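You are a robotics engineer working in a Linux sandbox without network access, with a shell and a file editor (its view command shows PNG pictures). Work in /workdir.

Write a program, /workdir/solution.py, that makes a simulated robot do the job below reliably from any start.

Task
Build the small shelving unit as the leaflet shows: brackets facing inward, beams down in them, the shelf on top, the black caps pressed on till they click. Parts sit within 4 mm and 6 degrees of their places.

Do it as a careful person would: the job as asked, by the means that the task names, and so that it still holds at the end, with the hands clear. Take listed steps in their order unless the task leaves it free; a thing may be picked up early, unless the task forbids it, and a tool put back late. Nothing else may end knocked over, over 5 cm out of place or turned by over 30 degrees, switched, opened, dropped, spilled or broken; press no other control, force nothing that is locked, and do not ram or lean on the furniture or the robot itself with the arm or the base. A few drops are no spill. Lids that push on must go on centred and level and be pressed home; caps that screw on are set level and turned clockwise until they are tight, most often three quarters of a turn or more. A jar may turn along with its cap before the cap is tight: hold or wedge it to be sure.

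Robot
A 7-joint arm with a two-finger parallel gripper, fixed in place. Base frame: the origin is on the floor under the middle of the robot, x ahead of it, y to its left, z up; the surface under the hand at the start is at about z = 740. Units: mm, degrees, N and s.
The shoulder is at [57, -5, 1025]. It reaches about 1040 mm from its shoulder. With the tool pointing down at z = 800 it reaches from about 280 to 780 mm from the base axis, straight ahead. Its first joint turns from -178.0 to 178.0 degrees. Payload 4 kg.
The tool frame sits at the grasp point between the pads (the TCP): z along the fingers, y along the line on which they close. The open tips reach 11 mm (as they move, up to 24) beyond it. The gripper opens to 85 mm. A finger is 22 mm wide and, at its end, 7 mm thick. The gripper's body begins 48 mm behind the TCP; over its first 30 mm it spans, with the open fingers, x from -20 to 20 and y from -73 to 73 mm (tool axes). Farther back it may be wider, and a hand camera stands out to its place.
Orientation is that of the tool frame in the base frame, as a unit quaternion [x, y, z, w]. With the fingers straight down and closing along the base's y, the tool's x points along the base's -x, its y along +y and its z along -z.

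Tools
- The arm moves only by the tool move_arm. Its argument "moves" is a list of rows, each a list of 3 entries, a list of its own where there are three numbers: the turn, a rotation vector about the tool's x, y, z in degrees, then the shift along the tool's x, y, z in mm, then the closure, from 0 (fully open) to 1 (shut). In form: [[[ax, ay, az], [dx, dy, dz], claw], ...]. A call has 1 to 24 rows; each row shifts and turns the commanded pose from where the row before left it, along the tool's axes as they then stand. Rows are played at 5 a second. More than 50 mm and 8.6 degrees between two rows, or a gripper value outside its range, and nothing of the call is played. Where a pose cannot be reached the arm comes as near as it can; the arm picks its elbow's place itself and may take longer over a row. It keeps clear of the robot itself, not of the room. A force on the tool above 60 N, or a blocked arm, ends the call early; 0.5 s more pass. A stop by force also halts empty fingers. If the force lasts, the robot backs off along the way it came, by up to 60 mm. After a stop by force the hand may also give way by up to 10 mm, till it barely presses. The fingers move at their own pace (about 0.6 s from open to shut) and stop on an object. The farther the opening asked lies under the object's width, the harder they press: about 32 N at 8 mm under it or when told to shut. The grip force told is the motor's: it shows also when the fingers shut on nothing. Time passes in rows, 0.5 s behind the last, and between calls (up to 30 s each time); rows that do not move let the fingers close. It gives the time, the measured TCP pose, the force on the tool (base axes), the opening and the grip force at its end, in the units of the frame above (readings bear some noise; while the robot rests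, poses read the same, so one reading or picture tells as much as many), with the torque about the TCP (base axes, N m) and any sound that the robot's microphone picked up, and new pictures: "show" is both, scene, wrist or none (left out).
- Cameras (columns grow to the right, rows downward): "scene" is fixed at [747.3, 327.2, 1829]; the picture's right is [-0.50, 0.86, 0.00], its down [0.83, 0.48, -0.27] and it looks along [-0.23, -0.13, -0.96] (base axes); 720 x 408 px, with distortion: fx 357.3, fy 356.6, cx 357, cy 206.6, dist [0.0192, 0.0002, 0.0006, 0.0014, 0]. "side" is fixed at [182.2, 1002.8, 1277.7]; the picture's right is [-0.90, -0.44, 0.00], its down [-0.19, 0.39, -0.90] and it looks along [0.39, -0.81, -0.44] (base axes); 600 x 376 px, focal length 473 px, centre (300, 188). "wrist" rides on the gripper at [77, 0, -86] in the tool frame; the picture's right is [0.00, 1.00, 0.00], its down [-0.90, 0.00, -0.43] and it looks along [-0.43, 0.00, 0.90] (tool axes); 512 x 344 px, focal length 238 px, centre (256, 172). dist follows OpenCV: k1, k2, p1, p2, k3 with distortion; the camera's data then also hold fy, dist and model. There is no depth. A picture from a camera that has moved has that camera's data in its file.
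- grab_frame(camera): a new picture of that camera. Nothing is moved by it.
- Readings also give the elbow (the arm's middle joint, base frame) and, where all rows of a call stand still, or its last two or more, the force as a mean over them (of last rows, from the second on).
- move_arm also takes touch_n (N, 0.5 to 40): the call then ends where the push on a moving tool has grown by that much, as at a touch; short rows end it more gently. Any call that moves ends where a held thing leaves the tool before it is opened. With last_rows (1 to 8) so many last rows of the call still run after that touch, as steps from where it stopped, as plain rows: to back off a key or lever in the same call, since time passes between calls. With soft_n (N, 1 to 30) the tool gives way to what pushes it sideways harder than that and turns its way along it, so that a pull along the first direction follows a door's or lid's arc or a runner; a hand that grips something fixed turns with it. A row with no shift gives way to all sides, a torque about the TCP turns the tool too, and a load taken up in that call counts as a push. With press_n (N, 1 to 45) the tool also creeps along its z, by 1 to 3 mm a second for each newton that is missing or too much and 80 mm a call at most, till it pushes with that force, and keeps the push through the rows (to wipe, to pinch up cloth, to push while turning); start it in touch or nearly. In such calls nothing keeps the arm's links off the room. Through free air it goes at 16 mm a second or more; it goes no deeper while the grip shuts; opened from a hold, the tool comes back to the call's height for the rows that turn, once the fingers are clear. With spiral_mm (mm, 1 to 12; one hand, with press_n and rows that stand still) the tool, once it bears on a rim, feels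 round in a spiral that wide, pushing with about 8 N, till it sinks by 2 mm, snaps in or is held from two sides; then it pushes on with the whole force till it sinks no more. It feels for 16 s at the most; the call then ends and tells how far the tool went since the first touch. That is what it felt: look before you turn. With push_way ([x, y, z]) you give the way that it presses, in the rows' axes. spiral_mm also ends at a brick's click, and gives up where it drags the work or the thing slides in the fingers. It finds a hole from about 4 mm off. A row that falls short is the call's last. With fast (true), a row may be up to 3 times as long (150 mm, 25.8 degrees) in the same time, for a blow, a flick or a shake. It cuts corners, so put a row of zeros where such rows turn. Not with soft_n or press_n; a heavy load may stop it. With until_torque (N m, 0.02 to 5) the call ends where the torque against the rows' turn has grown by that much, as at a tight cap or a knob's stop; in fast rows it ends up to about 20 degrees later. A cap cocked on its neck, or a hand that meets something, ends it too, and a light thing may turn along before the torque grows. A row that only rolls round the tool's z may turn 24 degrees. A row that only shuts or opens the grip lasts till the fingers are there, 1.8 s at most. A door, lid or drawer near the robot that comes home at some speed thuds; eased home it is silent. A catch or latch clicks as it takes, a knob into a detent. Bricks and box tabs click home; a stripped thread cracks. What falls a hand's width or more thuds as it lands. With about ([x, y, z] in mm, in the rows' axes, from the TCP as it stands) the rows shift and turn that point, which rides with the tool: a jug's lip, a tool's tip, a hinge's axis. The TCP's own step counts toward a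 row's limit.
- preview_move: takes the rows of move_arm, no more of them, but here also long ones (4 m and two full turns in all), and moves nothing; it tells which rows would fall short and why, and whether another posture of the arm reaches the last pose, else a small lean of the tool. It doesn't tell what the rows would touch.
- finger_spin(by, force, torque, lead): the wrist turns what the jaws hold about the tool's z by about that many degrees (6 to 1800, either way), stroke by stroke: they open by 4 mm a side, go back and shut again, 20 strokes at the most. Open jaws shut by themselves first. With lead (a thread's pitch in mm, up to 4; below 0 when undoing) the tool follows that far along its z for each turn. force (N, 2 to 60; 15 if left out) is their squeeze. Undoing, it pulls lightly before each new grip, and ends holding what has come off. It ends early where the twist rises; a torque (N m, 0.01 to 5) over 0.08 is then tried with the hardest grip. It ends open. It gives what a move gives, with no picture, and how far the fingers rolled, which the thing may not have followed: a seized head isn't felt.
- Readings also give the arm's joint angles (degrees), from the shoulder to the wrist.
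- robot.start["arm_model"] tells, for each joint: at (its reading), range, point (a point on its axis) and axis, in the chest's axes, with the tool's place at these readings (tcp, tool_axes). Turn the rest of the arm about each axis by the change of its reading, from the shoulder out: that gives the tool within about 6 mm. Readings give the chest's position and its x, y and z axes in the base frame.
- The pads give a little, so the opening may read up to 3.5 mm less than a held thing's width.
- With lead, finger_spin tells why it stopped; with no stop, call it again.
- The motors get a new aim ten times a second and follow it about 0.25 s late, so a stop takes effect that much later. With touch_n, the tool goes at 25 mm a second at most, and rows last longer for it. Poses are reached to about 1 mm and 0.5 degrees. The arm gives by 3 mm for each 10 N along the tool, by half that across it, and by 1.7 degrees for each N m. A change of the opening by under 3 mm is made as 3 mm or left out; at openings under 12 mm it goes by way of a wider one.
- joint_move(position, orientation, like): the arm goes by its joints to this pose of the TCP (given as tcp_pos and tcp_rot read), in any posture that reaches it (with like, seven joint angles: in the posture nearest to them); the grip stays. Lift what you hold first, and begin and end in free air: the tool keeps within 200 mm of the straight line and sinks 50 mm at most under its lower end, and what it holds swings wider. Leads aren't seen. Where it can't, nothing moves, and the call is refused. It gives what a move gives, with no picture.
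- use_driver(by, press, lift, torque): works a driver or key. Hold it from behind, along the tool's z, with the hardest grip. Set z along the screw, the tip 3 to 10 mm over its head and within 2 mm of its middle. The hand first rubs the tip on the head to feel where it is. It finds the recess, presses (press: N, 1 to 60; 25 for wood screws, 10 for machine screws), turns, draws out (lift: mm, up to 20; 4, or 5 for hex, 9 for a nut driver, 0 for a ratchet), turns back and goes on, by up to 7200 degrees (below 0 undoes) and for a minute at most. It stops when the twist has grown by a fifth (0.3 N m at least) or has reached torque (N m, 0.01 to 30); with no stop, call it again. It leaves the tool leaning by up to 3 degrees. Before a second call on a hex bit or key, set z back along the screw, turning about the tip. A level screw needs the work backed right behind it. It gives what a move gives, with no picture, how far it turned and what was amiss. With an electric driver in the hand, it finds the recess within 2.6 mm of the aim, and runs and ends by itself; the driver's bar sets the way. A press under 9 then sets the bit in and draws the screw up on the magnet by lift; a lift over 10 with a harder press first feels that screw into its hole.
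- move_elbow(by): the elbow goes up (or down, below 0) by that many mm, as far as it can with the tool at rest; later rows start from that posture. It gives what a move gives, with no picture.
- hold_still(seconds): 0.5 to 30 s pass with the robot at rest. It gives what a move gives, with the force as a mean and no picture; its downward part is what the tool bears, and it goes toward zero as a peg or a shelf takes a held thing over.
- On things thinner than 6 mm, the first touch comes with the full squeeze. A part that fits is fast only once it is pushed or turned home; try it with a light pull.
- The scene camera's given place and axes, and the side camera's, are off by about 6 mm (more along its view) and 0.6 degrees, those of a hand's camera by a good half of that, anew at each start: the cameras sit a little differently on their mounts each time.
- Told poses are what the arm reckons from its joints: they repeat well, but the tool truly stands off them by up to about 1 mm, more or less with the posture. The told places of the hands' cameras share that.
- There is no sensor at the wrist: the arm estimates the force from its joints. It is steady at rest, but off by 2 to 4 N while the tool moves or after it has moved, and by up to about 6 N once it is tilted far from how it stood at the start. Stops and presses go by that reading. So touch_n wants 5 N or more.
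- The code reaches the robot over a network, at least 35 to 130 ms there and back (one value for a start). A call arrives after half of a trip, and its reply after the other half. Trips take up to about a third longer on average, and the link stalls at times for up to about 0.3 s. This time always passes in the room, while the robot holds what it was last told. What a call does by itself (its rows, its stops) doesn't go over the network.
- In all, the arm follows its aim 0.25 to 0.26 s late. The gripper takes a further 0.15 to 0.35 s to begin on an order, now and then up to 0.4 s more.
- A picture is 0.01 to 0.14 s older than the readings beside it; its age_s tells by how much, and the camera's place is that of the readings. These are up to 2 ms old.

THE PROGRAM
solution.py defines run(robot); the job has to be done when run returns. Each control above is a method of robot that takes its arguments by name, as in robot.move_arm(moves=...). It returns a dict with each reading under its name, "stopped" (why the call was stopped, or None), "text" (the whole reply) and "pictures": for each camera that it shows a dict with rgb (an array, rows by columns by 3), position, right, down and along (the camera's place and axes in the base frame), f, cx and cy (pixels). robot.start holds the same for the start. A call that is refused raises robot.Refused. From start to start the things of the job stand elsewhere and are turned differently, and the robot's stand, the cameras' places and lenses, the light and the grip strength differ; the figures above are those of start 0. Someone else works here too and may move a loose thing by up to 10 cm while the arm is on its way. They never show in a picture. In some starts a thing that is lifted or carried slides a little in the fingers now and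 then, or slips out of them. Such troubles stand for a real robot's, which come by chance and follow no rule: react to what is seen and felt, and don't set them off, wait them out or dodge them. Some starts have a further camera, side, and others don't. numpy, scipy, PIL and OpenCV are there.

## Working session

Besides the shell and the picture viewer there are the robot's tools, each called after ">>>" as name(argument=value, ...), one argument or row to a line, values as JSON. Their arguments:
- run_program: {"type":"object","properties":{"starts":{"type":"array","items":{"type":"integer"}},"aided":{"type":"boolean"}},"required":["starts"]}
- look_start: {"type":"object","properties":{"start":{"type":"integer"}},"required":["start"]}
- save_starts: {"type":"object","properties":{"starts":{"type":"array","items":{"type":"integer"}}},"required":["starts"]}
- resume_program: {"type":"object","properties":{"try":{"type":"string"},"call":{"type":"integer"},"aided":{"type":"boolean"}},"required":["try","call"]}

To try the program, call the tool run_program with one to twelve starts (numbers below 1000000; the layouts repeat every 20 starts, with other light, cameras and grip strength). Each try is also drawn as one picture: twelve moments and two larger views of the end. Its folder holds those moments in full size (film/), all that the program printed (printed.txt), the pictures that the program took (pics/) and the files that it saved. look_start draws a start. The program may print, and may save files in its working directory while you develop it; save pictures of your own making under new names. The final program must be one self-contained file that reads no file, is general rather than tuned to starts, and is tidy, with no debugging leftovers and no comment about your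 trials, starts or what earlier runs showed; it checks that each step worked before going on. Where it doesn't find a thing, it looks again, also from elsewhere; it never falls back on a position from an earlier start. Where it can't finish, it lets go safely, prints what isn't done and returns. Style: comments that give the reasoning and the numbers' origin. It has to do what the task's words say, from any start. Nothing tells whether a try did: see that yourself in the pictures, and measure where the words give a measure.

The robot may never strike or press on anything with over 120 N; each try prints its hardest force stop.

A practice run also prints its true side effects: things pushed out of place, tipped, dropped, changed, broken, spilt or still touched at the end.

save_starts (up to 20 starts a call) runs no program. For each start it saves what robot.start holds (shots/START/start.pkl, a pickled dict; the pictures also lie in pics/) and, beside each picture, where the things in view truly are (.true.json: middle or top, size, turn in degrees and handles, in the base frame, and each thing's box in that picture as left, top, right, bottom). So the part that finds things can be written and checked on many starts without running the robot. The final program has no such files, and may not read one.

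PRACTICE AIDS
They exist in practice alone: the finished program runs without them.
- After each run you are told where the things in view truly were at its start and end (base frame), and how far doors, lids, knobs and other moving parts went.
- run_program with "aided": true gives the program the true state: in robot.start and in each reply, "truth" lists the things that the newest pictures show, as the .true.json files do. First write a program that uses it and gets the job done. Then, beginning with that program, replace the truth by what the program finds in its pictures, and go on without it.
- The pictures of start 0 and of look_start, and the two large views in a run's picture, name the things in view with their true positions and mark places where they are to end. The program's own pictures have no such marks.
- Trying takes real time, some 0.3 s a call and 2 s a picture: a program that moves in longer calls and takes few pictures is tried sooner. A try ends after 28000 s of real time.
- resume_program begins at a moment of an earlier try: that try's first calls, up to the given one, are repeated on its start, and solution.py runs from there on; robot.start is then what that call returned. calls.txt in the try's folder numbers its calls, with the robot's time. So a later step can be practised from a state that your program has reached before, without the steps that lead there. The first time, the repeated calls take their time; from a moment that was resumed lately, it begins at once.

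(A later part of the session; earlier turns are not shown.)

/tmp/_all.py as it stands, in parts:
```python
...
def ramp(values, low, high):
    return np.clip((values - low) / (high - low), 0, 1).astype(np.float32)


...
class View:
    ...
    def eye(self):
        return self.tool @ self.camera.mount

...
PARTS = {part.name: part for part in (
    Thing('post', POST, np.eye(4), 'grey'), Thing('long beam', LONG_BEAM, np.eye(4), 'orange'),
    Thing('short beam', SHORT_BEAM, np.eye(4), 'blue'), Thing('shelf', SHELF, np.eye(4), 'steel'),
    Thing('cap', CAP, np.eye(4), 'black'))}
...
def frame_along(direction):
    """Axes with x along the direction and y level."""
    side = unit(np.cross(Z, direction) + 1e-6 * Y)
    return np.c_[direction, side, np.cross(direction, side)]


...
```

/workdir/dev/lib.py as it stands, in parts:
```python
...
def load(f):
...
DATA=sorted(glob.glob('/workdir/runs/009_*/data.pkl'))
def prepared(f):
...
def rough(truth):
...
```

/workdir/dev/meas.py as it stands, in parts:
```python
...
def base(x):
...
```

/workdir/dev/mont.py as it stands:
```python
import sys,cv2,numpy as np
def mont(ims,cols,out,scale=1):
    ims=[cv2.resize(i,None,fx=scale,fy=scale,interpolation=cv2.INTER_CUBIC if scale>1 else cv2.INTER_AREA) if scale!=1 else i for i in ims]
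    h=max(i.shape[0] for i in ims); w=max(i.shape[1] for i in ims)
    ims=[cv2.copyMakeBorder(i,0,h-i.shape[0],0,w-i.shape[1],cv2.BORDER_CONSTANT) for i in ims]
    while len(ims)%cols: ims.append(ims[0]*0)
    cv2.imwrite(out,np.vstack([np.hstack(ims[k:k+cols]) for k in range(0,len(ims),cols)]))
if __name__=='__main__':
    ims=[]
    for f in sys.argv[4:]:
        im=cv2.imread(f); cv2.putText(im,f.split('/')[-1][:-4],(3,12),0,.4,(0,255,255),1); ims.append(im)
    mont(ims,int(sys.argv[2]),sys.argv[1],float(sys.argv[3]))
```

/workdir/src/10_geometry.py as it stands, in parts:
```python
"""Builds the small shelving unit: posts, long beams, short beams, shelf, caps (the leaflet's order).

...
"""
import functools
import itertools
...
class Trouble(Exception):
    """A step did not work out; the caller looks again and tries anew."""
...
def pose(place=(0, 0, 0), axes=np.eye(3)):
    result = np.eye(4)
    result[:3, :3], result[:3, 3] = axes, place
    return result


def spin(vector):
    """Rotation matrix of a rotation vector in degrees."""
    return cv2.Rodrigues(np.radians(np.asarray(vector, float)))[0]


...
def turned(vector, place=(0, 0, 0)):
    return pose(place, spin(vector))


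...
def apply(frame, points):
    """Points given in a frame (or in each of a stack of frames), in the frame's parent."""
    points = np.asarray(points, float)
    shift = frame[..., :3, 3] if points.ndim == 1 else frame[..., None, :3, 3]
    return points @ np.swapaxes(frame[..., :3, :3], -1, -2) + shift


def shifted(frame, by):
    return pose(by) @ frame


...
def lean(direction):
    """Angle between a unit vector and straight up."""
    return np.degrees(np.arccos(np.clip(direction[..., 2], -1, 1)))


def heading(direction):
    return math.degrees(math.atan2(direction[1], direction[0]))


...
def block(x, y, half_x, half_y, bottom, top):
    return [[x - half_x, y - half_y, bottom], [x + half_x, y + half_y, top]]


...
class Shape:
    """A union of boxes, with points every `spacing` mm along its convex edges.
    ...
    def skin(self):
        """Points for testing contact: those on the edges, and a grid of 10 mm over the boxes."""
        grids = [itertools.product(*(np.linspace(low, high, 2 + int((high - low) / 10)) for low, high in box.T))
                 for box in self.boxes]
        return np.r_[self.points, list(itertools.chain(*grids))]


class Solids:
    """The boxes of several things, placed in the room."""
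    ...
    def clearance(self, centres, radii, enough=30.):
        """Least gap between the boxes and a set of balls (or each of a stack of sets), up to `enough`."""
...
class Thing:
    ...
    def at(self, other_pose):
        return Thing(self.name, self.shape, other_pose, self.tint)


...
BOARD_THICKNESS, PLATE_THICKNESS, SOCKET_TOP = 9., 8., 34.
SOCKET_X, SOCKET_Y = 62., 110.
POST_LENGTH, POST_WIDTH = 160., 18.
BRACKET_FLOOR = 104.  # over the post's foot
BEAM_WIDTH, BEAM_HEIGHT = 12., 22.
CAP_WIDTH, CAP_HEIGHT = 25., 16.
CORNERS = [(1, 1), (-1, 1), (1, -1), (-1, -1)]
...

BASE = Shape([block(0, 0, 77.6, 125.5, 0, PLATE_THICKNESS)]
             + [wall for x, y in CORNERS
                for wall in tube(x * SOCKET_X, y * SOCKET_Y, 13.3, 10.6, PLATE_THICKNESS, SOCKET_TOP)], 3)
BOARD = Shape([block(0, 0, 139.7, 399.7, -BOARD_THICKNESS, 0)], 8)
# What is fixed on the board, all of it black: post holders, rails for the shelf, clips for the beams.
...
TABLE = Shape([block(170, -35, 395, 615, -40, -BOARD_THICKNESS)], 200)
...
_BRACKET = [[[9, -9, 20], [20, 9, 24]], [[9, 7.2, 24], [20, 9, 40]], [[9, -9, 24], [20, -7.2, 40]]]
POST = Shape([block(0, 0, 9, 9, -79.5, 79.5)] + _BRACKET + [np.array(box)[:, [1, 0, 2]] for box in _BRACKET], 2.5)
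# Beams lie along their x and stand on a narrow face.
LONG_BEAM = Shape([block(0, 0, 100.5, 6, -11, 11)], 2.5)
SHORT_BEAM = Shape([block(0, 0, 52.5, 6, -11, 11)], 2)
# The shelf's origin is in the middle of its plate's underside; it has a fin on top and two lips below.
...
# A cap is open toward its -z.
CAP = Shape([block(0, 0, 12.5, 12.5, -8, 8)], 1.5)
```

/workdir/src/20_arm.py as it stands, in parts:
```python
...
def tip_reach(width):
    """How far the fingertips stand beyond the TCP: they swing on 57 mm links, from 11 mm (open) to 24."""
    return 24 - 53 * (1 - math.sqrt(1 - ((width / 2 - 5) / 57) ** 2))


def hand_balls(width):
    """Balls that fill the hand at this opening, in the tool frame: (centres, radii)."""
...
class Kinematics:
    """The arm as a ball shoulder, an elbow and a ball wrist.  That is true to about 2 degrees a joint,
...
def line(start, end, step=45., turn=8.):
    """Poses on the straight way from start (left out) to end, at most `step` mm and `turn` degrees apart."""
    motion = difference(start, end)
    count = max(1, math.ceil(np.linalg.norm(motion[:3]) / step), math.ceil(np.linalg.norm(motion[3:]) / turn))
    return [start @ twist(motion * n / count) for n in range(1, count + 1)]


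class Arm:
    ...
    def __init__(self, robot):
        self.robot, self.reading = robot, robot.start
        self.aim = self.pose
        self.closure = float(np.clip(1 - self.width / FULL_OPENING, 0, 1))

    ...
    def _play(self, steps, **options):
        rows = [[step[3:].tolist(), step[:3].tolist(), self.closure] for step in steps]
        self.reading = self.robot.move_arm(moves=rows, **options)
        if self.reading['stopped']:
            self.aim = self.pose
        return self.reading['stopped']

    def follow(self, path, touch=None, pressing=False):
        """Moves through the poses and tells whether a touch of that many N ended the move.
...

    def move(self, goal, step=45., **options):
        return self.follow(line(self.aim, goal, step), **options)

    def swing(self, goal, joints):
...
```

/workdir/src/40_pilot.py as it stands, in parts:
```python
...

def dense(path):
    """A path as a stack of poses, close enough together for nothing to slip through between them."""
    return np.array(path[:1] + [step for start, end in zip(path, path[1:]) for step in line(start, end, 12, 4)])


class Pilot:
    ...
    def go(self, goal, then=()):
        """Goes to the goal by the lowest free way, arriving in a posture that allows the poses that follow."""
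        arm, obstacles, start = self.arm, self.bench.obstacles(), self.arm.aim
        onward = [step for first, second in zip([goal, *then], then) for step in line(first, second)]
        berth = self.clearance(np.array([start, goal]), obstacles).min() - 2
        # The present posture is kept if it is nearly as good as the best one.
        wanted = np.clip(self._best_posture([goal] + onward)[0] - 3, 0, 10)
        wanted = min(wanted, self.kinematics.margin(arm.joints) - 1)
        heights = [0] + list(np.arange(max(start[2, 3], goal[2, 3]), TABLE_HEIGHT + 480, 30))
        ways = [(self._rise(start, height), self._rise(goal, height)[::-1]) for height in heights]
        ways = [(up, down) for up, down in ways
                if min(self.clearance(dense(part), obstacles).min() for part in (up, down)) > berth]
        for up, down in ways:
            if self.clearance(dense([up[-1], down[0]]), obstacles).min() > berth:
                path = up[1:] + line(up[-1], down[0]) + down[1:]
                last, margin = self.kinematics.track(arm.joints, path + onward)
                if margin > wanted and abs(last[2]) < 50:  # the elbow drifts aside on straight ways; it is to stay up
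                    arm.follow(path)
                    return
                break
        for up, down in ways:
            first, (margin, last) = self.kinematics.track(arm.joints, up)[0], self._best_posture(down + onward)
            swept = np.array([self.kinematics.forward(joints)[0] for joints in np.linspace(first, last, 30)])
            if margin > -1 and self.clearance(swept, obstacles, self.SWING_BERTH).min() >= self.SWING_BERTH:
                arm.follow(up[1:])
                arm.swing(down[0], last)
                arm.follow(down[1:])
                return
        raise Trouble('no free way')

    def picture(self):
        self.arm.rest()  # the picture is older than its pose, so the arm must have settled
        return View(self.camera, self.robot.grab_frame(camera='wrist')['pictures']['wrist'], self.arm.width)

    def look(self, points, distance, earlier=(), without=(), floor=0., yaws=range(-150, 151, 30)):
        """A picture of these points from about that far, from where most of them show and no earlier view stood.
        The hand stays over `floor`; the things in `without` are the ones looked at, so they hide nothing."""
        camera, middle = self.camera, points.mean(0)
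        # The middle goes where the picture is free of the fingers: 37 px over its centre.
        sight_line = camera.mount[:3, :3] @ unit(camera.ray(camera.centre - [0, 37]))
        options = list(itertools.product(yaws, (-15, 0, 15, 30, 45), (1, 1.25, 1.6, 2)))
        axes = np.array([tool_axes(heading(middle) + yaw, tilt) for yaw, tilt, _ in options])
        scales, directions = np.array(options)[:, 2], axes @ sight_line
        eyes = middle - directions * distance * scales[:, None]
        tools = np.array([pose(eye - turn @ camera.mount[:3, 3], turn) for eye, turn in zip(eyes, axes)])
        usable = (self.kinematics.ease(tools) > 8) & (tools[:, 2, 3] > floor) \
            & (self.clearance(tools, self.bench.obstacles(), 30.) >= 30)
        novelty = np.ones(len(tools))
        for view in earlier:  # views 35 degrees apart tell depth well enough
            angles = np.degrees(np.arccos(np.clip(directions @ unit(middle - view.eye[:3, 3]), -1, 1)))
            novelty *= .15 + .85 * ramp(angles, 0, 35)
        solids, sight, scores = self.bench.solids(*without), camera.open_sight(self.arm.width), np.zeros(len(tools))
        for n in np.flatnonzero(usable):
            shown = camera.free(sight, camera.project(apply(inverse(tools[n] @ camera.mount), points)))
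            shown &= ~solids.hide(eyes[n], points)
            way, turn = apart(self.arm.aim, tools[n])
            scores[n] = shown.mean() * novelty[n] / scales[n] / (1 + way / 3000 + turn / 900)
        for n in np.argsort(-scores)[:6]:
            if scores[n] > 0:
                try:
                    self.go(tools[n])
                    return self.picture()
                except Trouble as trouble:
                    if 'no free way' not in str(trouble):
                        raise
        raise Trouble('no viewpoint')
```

```bash
cd /workdir/dev; python3 - <<'E'
p='../src/10_geometry.py'; s=open(p).read()
s=s.replace("BASE = Shape([block(0, 0, 77.6, 125.5, 0, PLATE_THICKNESS)]","BASE = Shape([block(0, 0, 78, 126, 0, PLATE_THICKNESS)]").replace("13.3, 10.6, PLATE_THICKNESS, SOCKET_TOP)], 3)","13.3, 10.3, PLATE_THICKNESS, SOCKET_TOP)], 3, .7)")
s=s.replace("BOARD = Shape([block(0, 0, 139.7, 399.7, -BOARD_THICKNESS, 0)], 8)","BOARD = Shape([block(0, 0, 140, 400, -BOARD_THICKNESS, 0)], 8, .7)")
s=s.replace("block(0, 0, 9, 9, -79.5, 79.5)","block(0, 0, 9, 9, -80, 80)")
s=s.replace("-11, 11)], 2.5)","-11, 11)], 2.5, 1.5)").replace("-11, 11)], 2)","-11, 11)], 2, 1.5)").replace("-8, 8)], 1.5)","-8, 8)], 1.5, 1.4)")
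open(p,'w').write(s)
p='../src/20_arm.py'; s=open(p).read()
s=s.replace("""        self.aim = self.pose
        self.closure =""","""        self.aim, self.clicks = self.pose, 0
        self.closure =""")
s=s.replace("""        self.reading = self.robot.move_arm(moves=rows, **options)
""","""        self.reading = self.robot.move_arm(moves=rows, **options)
        self.clicks += any(sound in str(self.reading.get('heard')) for sound in ('snap', 'click'))
""")
s=s.replace('''    def move(self, goal, step=45., **options):
        return self.follow(line(self.aim, goal, step), **options)
''','''    def move(self, *goals, step=45., **options):
        return self.follow([at for start, end in zip((self.aim,) + goals, goals) for at in line(start, end, step)],
                           **options)
''')
open(p,'w').write(s)
p='../src/40_pilot.py'; s=open(p).read()
s=s.replace("floor=0., yaws=range(-150, 151, 30)):","floor=0., yaws=range(-150, 151, 30), facing=Z):")
s=s.replace('''        """A picture of these points from about that far, from where most of them show and no earlier view stood.
        The hand stays over `floor`; the things in `without` are the ones looked at, so they hide nothing."""''','''        """A picture of these points from about that far and from the side they are `facing`, where most of them
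        show and no earlier view stood.  The hand stays over `floor`; `without` holds the things looked at."""''')
s=s.replace("novelty = np.ones(len(tools))","novelty = .05 + ramp(-directions @ facing, .2, .75)")
s=s.replace("""                except Trouble as trouble:
                    if 'no free way' not in str(trouble):
                        raise
""","""                except NoWay:
                    pass
""").replace("raise Trouble('no free way')","raise NoWay('no free way')")
s=s.replace("def dense(path):",'''class NoWay(Trouble):
    """No way to a pose was found, and the arm has not moved."""


def dense(path):''')
open(p,'w').write(s)
E
cat > ../src/60_plan.py <<'E'
# ---------------------------------------------------------------- planning how to hold a part

def unit_places():
    """Where the parts belong, in the base's frame and in the leaflet's order: {(kind, number): pose}."""
    post_top = PLATE_THICKNESS + POST_LENGTH
    beam_floor = PLATE_THICKNESS + BRACKET_FLOOR
    places = {}
    for n, (x, y) in enumerate(CORNERS):  # the brackets' bisector, 45 degrees in a post's frame, points inward
        places['post', n] = turned((heading([-x, -y]) - 45) * Z, (x * SOCKET_X, y * SOCKET_Y, post_top - POST_LENGTH / 2))
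    for n, side in enumerate((1, -1)):
        places['long beam', n] = turned(90 * Z, (side * SOCKET_X, 0, beam_floor + BEAM_HEIGHT / 2))
    for n, side in enumerate((1, -1)):
        places['short beam', n] = pose((0, side * SOCKET_Y, beam_floor + BEAM_HEIGHT / 2))
    places['shelf', 0] = pose((0, 0, beam_floor + BEAM_HEIGHT))
    for n, (x, y) in enumerate(CORNERS):  # a cap is half as deep as it is high
        places['cap', n] = pose((x * SOCKET_X, y * SOCKET_Y, post_top))
    return places


PLACES = unit_places()
_HALF_TURNS = [turned(180 * axis) for axis in (0 * X, X, Y, Z)]
# The turns that leave a part as it was.
SYMMETRIES = {'post': [np.eye(4)], 'long beam': _HALF_TURNS, 'short beam': _HALF_TURNS, 'shelf': _HALF_TURNS[::3],
              'cap': [turned(yaw * Z) for yaw in range(0, 360, 90)]}
# The sides that a part can be set down with on top, by how many quarter turns it then still needs.
# A flat beam goes by way of standing on end, since fingers cannot get under it to roll it.
_BEAM_SIDES = [[Z, -Z], [X, -X], [Y, -Y]]
SIDES_UP = {'post': [[Z]], 'long beam': _BEAM_SIDES, 'short beam': _BEAM_SIDES, 'shelf': [[Z]],
            'cap': [[Z], [X, -X, Y, -Y], [-Z]]}
# How far over its place a part first meets the unit: the socket's rim, or the posts' tops.
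_OVER_BRACKET = POST_LENGTH - BRACKET_FLOOR
ENTRIES = {'post': SOCKET_TOP - PLATE_THICKNESS, 'long beam': _OVER_BRACKET, 'short beam': _OVER_BRACKET,
           'shelf': _OVER_BRACKET - BEAM_HEIGHT + 5, 'cap': CAP_HEIGHT / 2}
HOVER = 20.  # over the entry or the ground, for the last look
APPROACH = 55.  # along the fingers, before a grip and after letting go
LIFT = 40.


class Grips:
    """Ways to hold a part across one axis of one of its boxes: tool poses in the part's frame, and their costs.
    The fingertips reach `depths` past an anchor, from all round in steps of 15 degrees."""

    def __init__(self, name, axis, anchors, depths, sideways=(0,), box=0):
        part = PARTS[name]
        low, high = part.shape.boxes[box]
        self.width = (high - low) @ axis
        tip = tip_reach(self.width)
        across = np.c_[np.cross(axis, np.roll(axis, 1)), axis, np.roll(axis, 1)]
        poses = np.array([pose(anchor, across @ spin(angle * Y) @ spin(flip * Z)) @ pose((side, 0, depth - tip))
                          for anchor, depth, side, angle, flip
                          in itertools.product(anchors, depths, sideways, range(0, 360, 15), (0, 180))])
        pad = apply(poses, [(x, 0, tip - back) for x in range(-10, 11, 2) for back in np.arange(.5, 37)])
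        touching = ((pad > low) & (pad < high)).all(2)
        areas = 2. * touching.sum(1)
        centres, radii = hand_balls(self.width + 7)
        clear = np.min([Solids([part]).clearance(apply(poses @ pose(-back * Z), centres), radii)
                        for back in (0, 15, 30)], axis=0)
        keep = (areas >= 40) & (clear > 3)
        self.poses, self.areas = poses[keep], areas[keep]
        self.middles = (pad * touching[..., None]).sum(1)[keep] / touching.sum(1)[keep, None]
        # The end of a part that reaches over 80 mm toward the camera is out of the picture.
        overhang = ((part.shape.corners - self.poses[:, None, :3, 3]) * self.poses[:, None, :3, 0]).sum(2).max(1)
        self.costs = 400 / np.minimum(self.areas, 400) + np.maximum(overhang - 80, 0) / 15

    def levers(self, axes):
        """The level distance from the grip to the part's middle, for the part (or a stack) turned so."""
        return np.linalg.norm((self.middles @ np.swapaxes(axes, -1, -2))[..., :2], axis=-1)


@functools.cache
def grips_of(name):
    if name == 'post':
        return [Grips(name, axis, [z * Z for z in (70, 62, 54, 0, -15, -35)], (10, 5, 0)) for axis in (X, Y)]
    if name == 'shelf':
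        return [Grips(name, Y, [(x, 0, 17) for x in (-15, 0, 15)], (9, 5), box=1)]
    if name == 'cap':
        return [Grips(name, axis, [0 * X], (10, 8, 5.5, 3, 0, -3), (-5, 0, 5)) for axis in (X, Y)]
    anchors = [x * X for x in ((0, -21, 21, -42, 42, -65, 65) if name == 'long beam' else (0, -14, 14, -32, 32))]
    # A flat beam beside the board stands just 3 mm over it.
    return [Grips(name, Y, anchors, (8, 4, 0, -4)), Grips(name, Z, anchors, (9, 4, 1, -3.1))]


Move = collections.namedtuple('Move', 'cost grip width opening release target place')


class Planner:
    """Finds the next move for a part: to a place in the unit, or else to a spot from which that is easier."""

    # (how much wider than the part the fingers open, room beside them, cost)
    OPENINGS = ((22, 4, 0), (14, 3, .4), (8, 1.5, 1.5))

    def __init__(self, bench, kinematics):
        self.bench, self.kinematics = bench, kinematics
        self.failed = []  # tool poses at which a grip came to nothing

    def _reach_cost(self, tools, lift):
        """Leaning is the worse the more; so is coming close to a joint's limit at or over these poses."""
        ease = np.min([self.kinematics.ease(at) for at in (tools, tools @ pose(-APPROACH * Z), shifted(tools, lift * Z))], 0)
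        return np.where(ease > 5, (lean(-tools[:, :3, 2]) / 35) ** 2 + np.maximum(16 - ease, 0) / 6, np.inf)

    def _room(self, tools, width, lift, obstacles):
        """The opening with which the fingers can come and go at each pose, and its cost."""
        def free(ways, opening, margin):
            # Raising the hand by the margin asks for that much room beside the fingers, and none under them.
            centres, radii = hand_balls(opening)
            return obstacles.clearance(apply(shifted(np.array(ways), margin * Z), centres), radii, 5.).min(0) >= margin

        openings, costs = np.zeros(len(tools)), np.full(len(tools), np.inf)
        left = np.flatnonzero(free([shifted(tools, height * Z) for height in np.linspace(0, lift, 4)], width, 1.5))
        for extra, margin, cost in self.OPENINGS:
            if len(left):
                fits = free([tools[left] @ pose(-back * Z) for back in np.linspace(0, APPROACH, 4)], width + extra, margin)
                openings[left[fits]], costs[left[fits]] = width + extra, cost
                left = left[~fits]
        return openings, costs + .8 * ~free([shifted(tools, -2 * Z)], width, .01)

    def _picks(self, part, grips, obstacles):
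        """The grips that can be had where the part lies: (their numbers, openings, costs)."""
        tools = part.pose @ grips.poses
        numbers = np.flatnonzero(lean(-tools[:, :3, 2]) < 63)
        if not len(numbers):
            return numbers, numbers, numbers
        tools = tools[numbers]
        openings, costs = self._room(tools, grips.width, LIFT, obstacles)
        costs += self._reach_cost(tools, LIFT) / 2 + (grips.costs + grips.levers(part.pose[:3, :3]) / 30)[numbers]
        for tool in self.failed:
            costs += 2 * (abs(tools - tool).max(2)[:, :3].max(1) < 6) * (abs(tools - tool)[:, :3, :3].max((1, 2)) < .3)
        best = np.argsort(costs)[:min(np.isfinite(costs).sum(), 120)]
        return numbers[best], openings[best], costs[best]

    def moves(self, part, targets, lift, steepest, obstacles):
        """Moves of a part to targets, given as (pose, cost, place or None); the cheapest come first."""
        moves = []
        poses, target_costs = np.array([target[0] for target in targets]), np.array([target[1] for target in targets])
        for grips in grips_of(part.name) if targets else ():
            numbers, openings, costs = self._picks(part, grips, obstacles)
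            tools = poses[:, None] @ grips.poses[numbers]
            # A grip on a mere edge will do only for lifting the part aside as it lies.
            gentle = (poses[:, 2, :3] @ part.pose[2, :3] > .75) & [target[2] is None for target in targets]
            t, g = np.nonzero((lean(-tools[..., :3, 2]) < steepest) & (gentle[:, None] | (grips.areas[numbers] > 140)))
            if not len(t):
                continue
            totals = costs[g] + target_costs[t] + grips.levers(poses[:, :3, :3])[t, numbers[g]] / 30 \
                + self._reach_cost(tools[t, g], lift)
            order = np.argsort(totals)[:np.isfinite(totals).sum()]
            found = len(moves)
            for first in range(0, min(len(order), 1200), 100):
                batch = order[first:first + 100]
                releases, extras = self._room(tools[t[batch], g[batch]], grips.width, lift, obstacles)
                moves += [Move(totals[n] + extra, grips.poses[numbers[g[n]]], grips.width, openings[g[n]], release,
                               poses[t[n]], targets[t[n]][2])
                          for n, release, extra in zip(batch, releases, extras) if np.isfinite(extra)]
                if len(moves) > found + 20:
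                    break
        return sorted(moves, key=lambda move: move.cost)

    def spots(self, part, sides_up, without):
        """Targets for setting a part down, flat on the board or the table, with room around and well within reach."""
        bench = self.bench
        things = Solids([thing for thing in bench.things(*without)[2:]] + [bench.keep_out])
        grid = np.array([(x, y, 0) for x in range(-185, 270, 25) for y in range(-540, 520, 30)], float)
        places = apply(bench.board.pose, grid)
        room = things.clearance(places[:, None] + 15 * Z, 0., 110.)
        costs = (110 - room) / 40 + (abs(np.linalg.norm(places[:, :2], axis=1) - 540) / 130) ** 2 \
            + np.linalg.norm(places - part.pose[:3, 3], axis=1) / 500
        turns = [spin(yaw * Z) @ frame_along(up)[:, [1, 2, 0]].T for up in sides_up for yaw in range(0, 360, 30)]
        outlines = np.array([np.r_[part.shape.corners, part.shape.skin[::7]] @ turn.T for turn in turns])
        targets, taken = [], []
        for n in np.argsort(costs):
            if len(taken) == 8 or room[n] < 28:
                break
            if any(np.linalg.norm(grid[n] - other) < 60 for other in taken):
                continue
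            beyond = (abs(outlines[..., :2] + grid[n, :2]) - BOARD.boxes[0, 1, :2]).max(2)
            on_board = beyond.max(1) < -6
            on_table = (beyond.min(1) > 28) & ((outlines[..., 0] + grid[n, 0]).min(1) > TABLE.boxes[0, 0, 0] + 30)
            middles = grid[n] + np.outer(np.where(on_board, 0, -BOARD_THICKNESS) - outlines[..., 2].min(1), Z)
            clear = things.clearance(apply(bench.board.pose, outlines + middles[:, None]), 0.) > 14
            usable = np.flatnonzero((on_board | on_table) & clear)
            targets += [(bench.board.pose @ pose(middles[k], turns[k]), costs[n], None) for k in usable]
            taken += [grid[n]] * (len(usable) > 0)
        return targets

    def _to_unit(self, part, steepest, obstacles):
        targets = [(self.bench.base.pose @ at @ symmetry, .3 * place[1], place) for place, at in PLACES.items()
                   if place[0] == part.name and place not in self.bench.built for symmetry in SYMMETRIES[part.name]]
        return self.moves(part, targets, ENTRIES[part.name] + HOVER, steepest, obstacles)

    def plan(self, part, afresh=False):
        """The next move.  With `afresh` the part is first set down, for a better grip than the last one."""
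        obstacles = self.bench.obstacles(part)
        # The tilt of a tipped cap is seen to some 5 degrees only, and it shifts as the fingers close.
        unsure = afresh or (part.name == 'cap' and lean(part.pose[:3, 2]) > 5)
        direct = self._to_unit(part, 33, obstacles)
        if direct and not unsure:
            return direct[0]
        levels = [self.spots(part, sides, [part]) for sides in SIDES_UP[part.name]]
        for level, targets in enumerate(levels):
            tried = []
            for move in self.moves(part, targets, HOVER, 63, obstacles):
                if len(tried) < 8 and not any(move.target is other or (move.target == other).all() for other in tried):
                    tried.append(move.target)
                    resting = part.at(move.target)
                    if self.moves(resting, levels[level - 1], HOVER, 63, obstacles) if level \
                            else self._to_unit(resting, 33, obstacles):
                        return move
        direct = direct or self._to_unit(part, 63, obstacles)
        if direct:
            return direct[0]
        raise Trouble(f'no grip on the {part.name} can be reached')


E
sed -i 's/^import functools/import collections\nimport functools/' ../src/10_geometry.py
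cat > t13.py <<'E'
from lib import *
t=time.time()
for n in PARTS: print(n,[len(g.poses) for g in grips_of(n)],end=' ')
print(time.time()-t)
for f in DATA[int(sys.argv[1]):int(sys.argv[2])]:
    D=pickle.load(open(f,'rb')); st=int(f.split('start')[-1].split('/')[0])
    if len(D['log'])<11: continue
    st,s,cam,V,truth,bench=prepared(f)
    bench.loose=[PARTS[n].at(p) for n,p in pickle.load(open(f'/tmp/loose{st}.pkl','rb'))]
    caps=[r for r in rough(truth) if r.name=='post cap' and r.tilt==180]
    for p in bench.loose:
        if p.name=='cap' and p.pose[2,2]<0: p.pose=p.pose@turned(180*X)
        if any(np.linalg.norm(c.pose[:3,3]-p.pose[:3,3])<8 for c in caps): p.pose=p.pose@turned(180*X)
    pl=Planner(bench,Kinematics(s)); t=time.time(); out=[]
    for name in PARTS:
        for p in [p for p in bench.loose if p.name==name]:
            txt=name[:5]+':'
            for k in range(5):
                try: m=pl.plan(p)
                except Trouble as e: txt+=' FAIL'; bench.loose.remove(p); break
                txt+=' [%d>%d c%.1f o%d]'%(lean(-(p.pose@m.grip)[:3,2]),lean(-(m.target@m.grip)[:3,2]),m.cost,m.opening-m.width)
                p.pose=m.target
                if m.place: bench.loose.remove(p); bench.built[m.place]=p; break
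            out.append(txt)
    print(st,round(time.time()-t),' '.join(out))
E
(python3 t13.py 0 5 > /tmp/o1 2>&1 &  python3 t13.py 5 10 > /tmp/o2 2>&1; wait); cat /tmp/o1 /tmp/o2
```

```text
post [559, 559] long beam [1008, 1012] short beam [888, 896] shelf [36] cap [864, 864] 0.6118190288543701
110 10 post: [0>0 c1.0 o22] post: [0>0 c1.3 o22] post: [0>0 c1.6 o22] post: [0>0 c1.9 o22] long : [0>0 c2.8 o14] long : FAIL short: [9>0 c1.4 o22] short: [0>0 c1.3 o22] shelf: [0>0 c1.0 o22] cap: [1>29 c3.9 o22] [0>0 c1.4 o22] cap: [59>30 c5.7 o22] [29>59 c7.5 o22] [0>0 c1.7 o22] cap: [0>0 c2.0 o22] cap: [0>0 c2.3 o22]
131 15 post: [0>0 c1.0 o22] post: [0>0 c1.3 o22] post: [0>0 c1.6 o22] post: [0>0 c1.9 o22] long : [0>0 c4.1 o8] long : [0>0 c2.7 o22] short: [0>0 c1.0 o22] short: [0>0 c1.5 o22] shelf: [14>14 c1.4 o22] cap: [0>0 c1.7 o22] cap: [59>30 c5.7 o22] [29>59 c7.4 o22] [0>0 c2.0 o22] cap: [15>14 c2.0 o22] cap: [59>30 c6.1 o22] [29>59 c7.2 o22] [0>0 c2.3 o22]
152 5 post: [0>0 c1.0 o22] post: [0>0 c1.3 o22] post: [15>15 c1.9 o22] post: [15>15 c2.2 o22] long : [0>0 c2.4 o22] long : [0>0 c2.7 o22] short: [10>0 c1.1 o22] short: [0>0 c1.3 o22] shelf: [4>0 c1.1 o22] cap: [15>14 c3.9 o8] cap: [0>0 c1.7 o22] cap: [14>14 c2.6 o22] cap: [0>0 c2.3 o22]
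196 7 post: [0>0 c1.0 o22] post: [0>0 c1.3 o22] post: [0>0 c1.6 o22] post: [14>15 c2.2 o22] long : [0>0 c2.4 o22] long : [0>0 c2.7 o22] short: [8>0 c1.0 o22] short: [0>0 c1.5 o22] shelf: [0>0 c1.0 o22] cap: [18>14 c2.7 o22] [0>0 c1.4 o22] cap: [21>14 c3.8 o22] [0>0 c1.7 o22] cap: [14>14 c3.0 o14] cap: [0>0 c2.3 o22]
post [559, 559] long beam [1008, 1012] short beam [888, 896] shelf [36] cap [864, 864] 0.6136977672576904
20 7 post: [0>0 c1.0 o22] post: [0>0 c1.3 o22] post: [0>0 c1.6 o22] post: [0>0 c1.9 o22] long : FAIL long : [0>0 c2.4 o22] short: [0>0 c1.0 o22] short: [0>0 c1.3 o22] shelf: [0>0 c1.0 o22] cap: [2>29 c3.8 o22] [0>0 c1.4 o22] cap: [0>0 c1.7 o22] cap: [15>14 c2.6 o22] cap: [0>0 c2.3 o22]
218 6 post: [0>0 c1.0 o22] post: [0>0 c1.3 o22] post: [0>0 c1.6 o22] post: [14>14 c2.2 o22] long : [0>0 c2.4 o22] long : [0>0 c2.7 o22] short: [8>0 c1.0 o22] short: [0>0 c1.3 o22] shelf: [14>14 c1.4 o22] cap: [37>0 c3.4 o22] [0>0 c1.4 o22] cap: [15>14 c2.3 o22] cap: [0>0 c2.0 o22] cap: [0>0 c2.3 o22]
41 6 post: [0>0 c1.0 o22] post: [0>0 c1.3 o22] post: [0>0 c1.6 o22] post: [0>0 c1.9 o22] long : [0>0 c2.4 o22] long : [0>0 c2.7 o22] short: [0>0 c1.4 o22] short: [14>14 c2.3 o22] shelf: [0>0 c1.0 o22] cap: [0>0 c1.8 o22] cap: [0>0 c1.7 o22] cap: [0>0 c2.0 o22] cap: [44>44 c6.8 o22] [0>0 c2.3 o22]
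63 7 post: [0>0 c1.0 o22] post: [0>0 c1.3 o22] post: [0>0 c1.6 o22] post: [0>0 c1.9 o22] long : [0>0 c2.4 o22] long : [0>0 c2.7 o22] short: FAIL short: [0>0 c1.2 o22] shelf: [0>0 c1.0 o22] cap: [0>0 c1.8 o14] cap: [0>0 c1.7 o22] cap: FAIL cap: [0>0 c2.0 o22]
86 7 post: [0>0 c1.0 o22] post: [0>0 c1.3 o22] post: [0>0 c1.6 o22] post: [0>0 c1.9 o22] long : [0>0 c2.4 o22] long : [0>0 c2.7 o22] short: [12>15 c1.6 o22] short: [0>0 c1.3 o22] shelf: [0>0 c1.0 o22] cap: [0>0 c1.4 o22] cap: [30>44 c5.7 o22] [0>0 c1.7 o22] cap: [0>0 c2.0 o22] cap: [60>59 c9.7 o8] [0>0 c2.3 o22]
```

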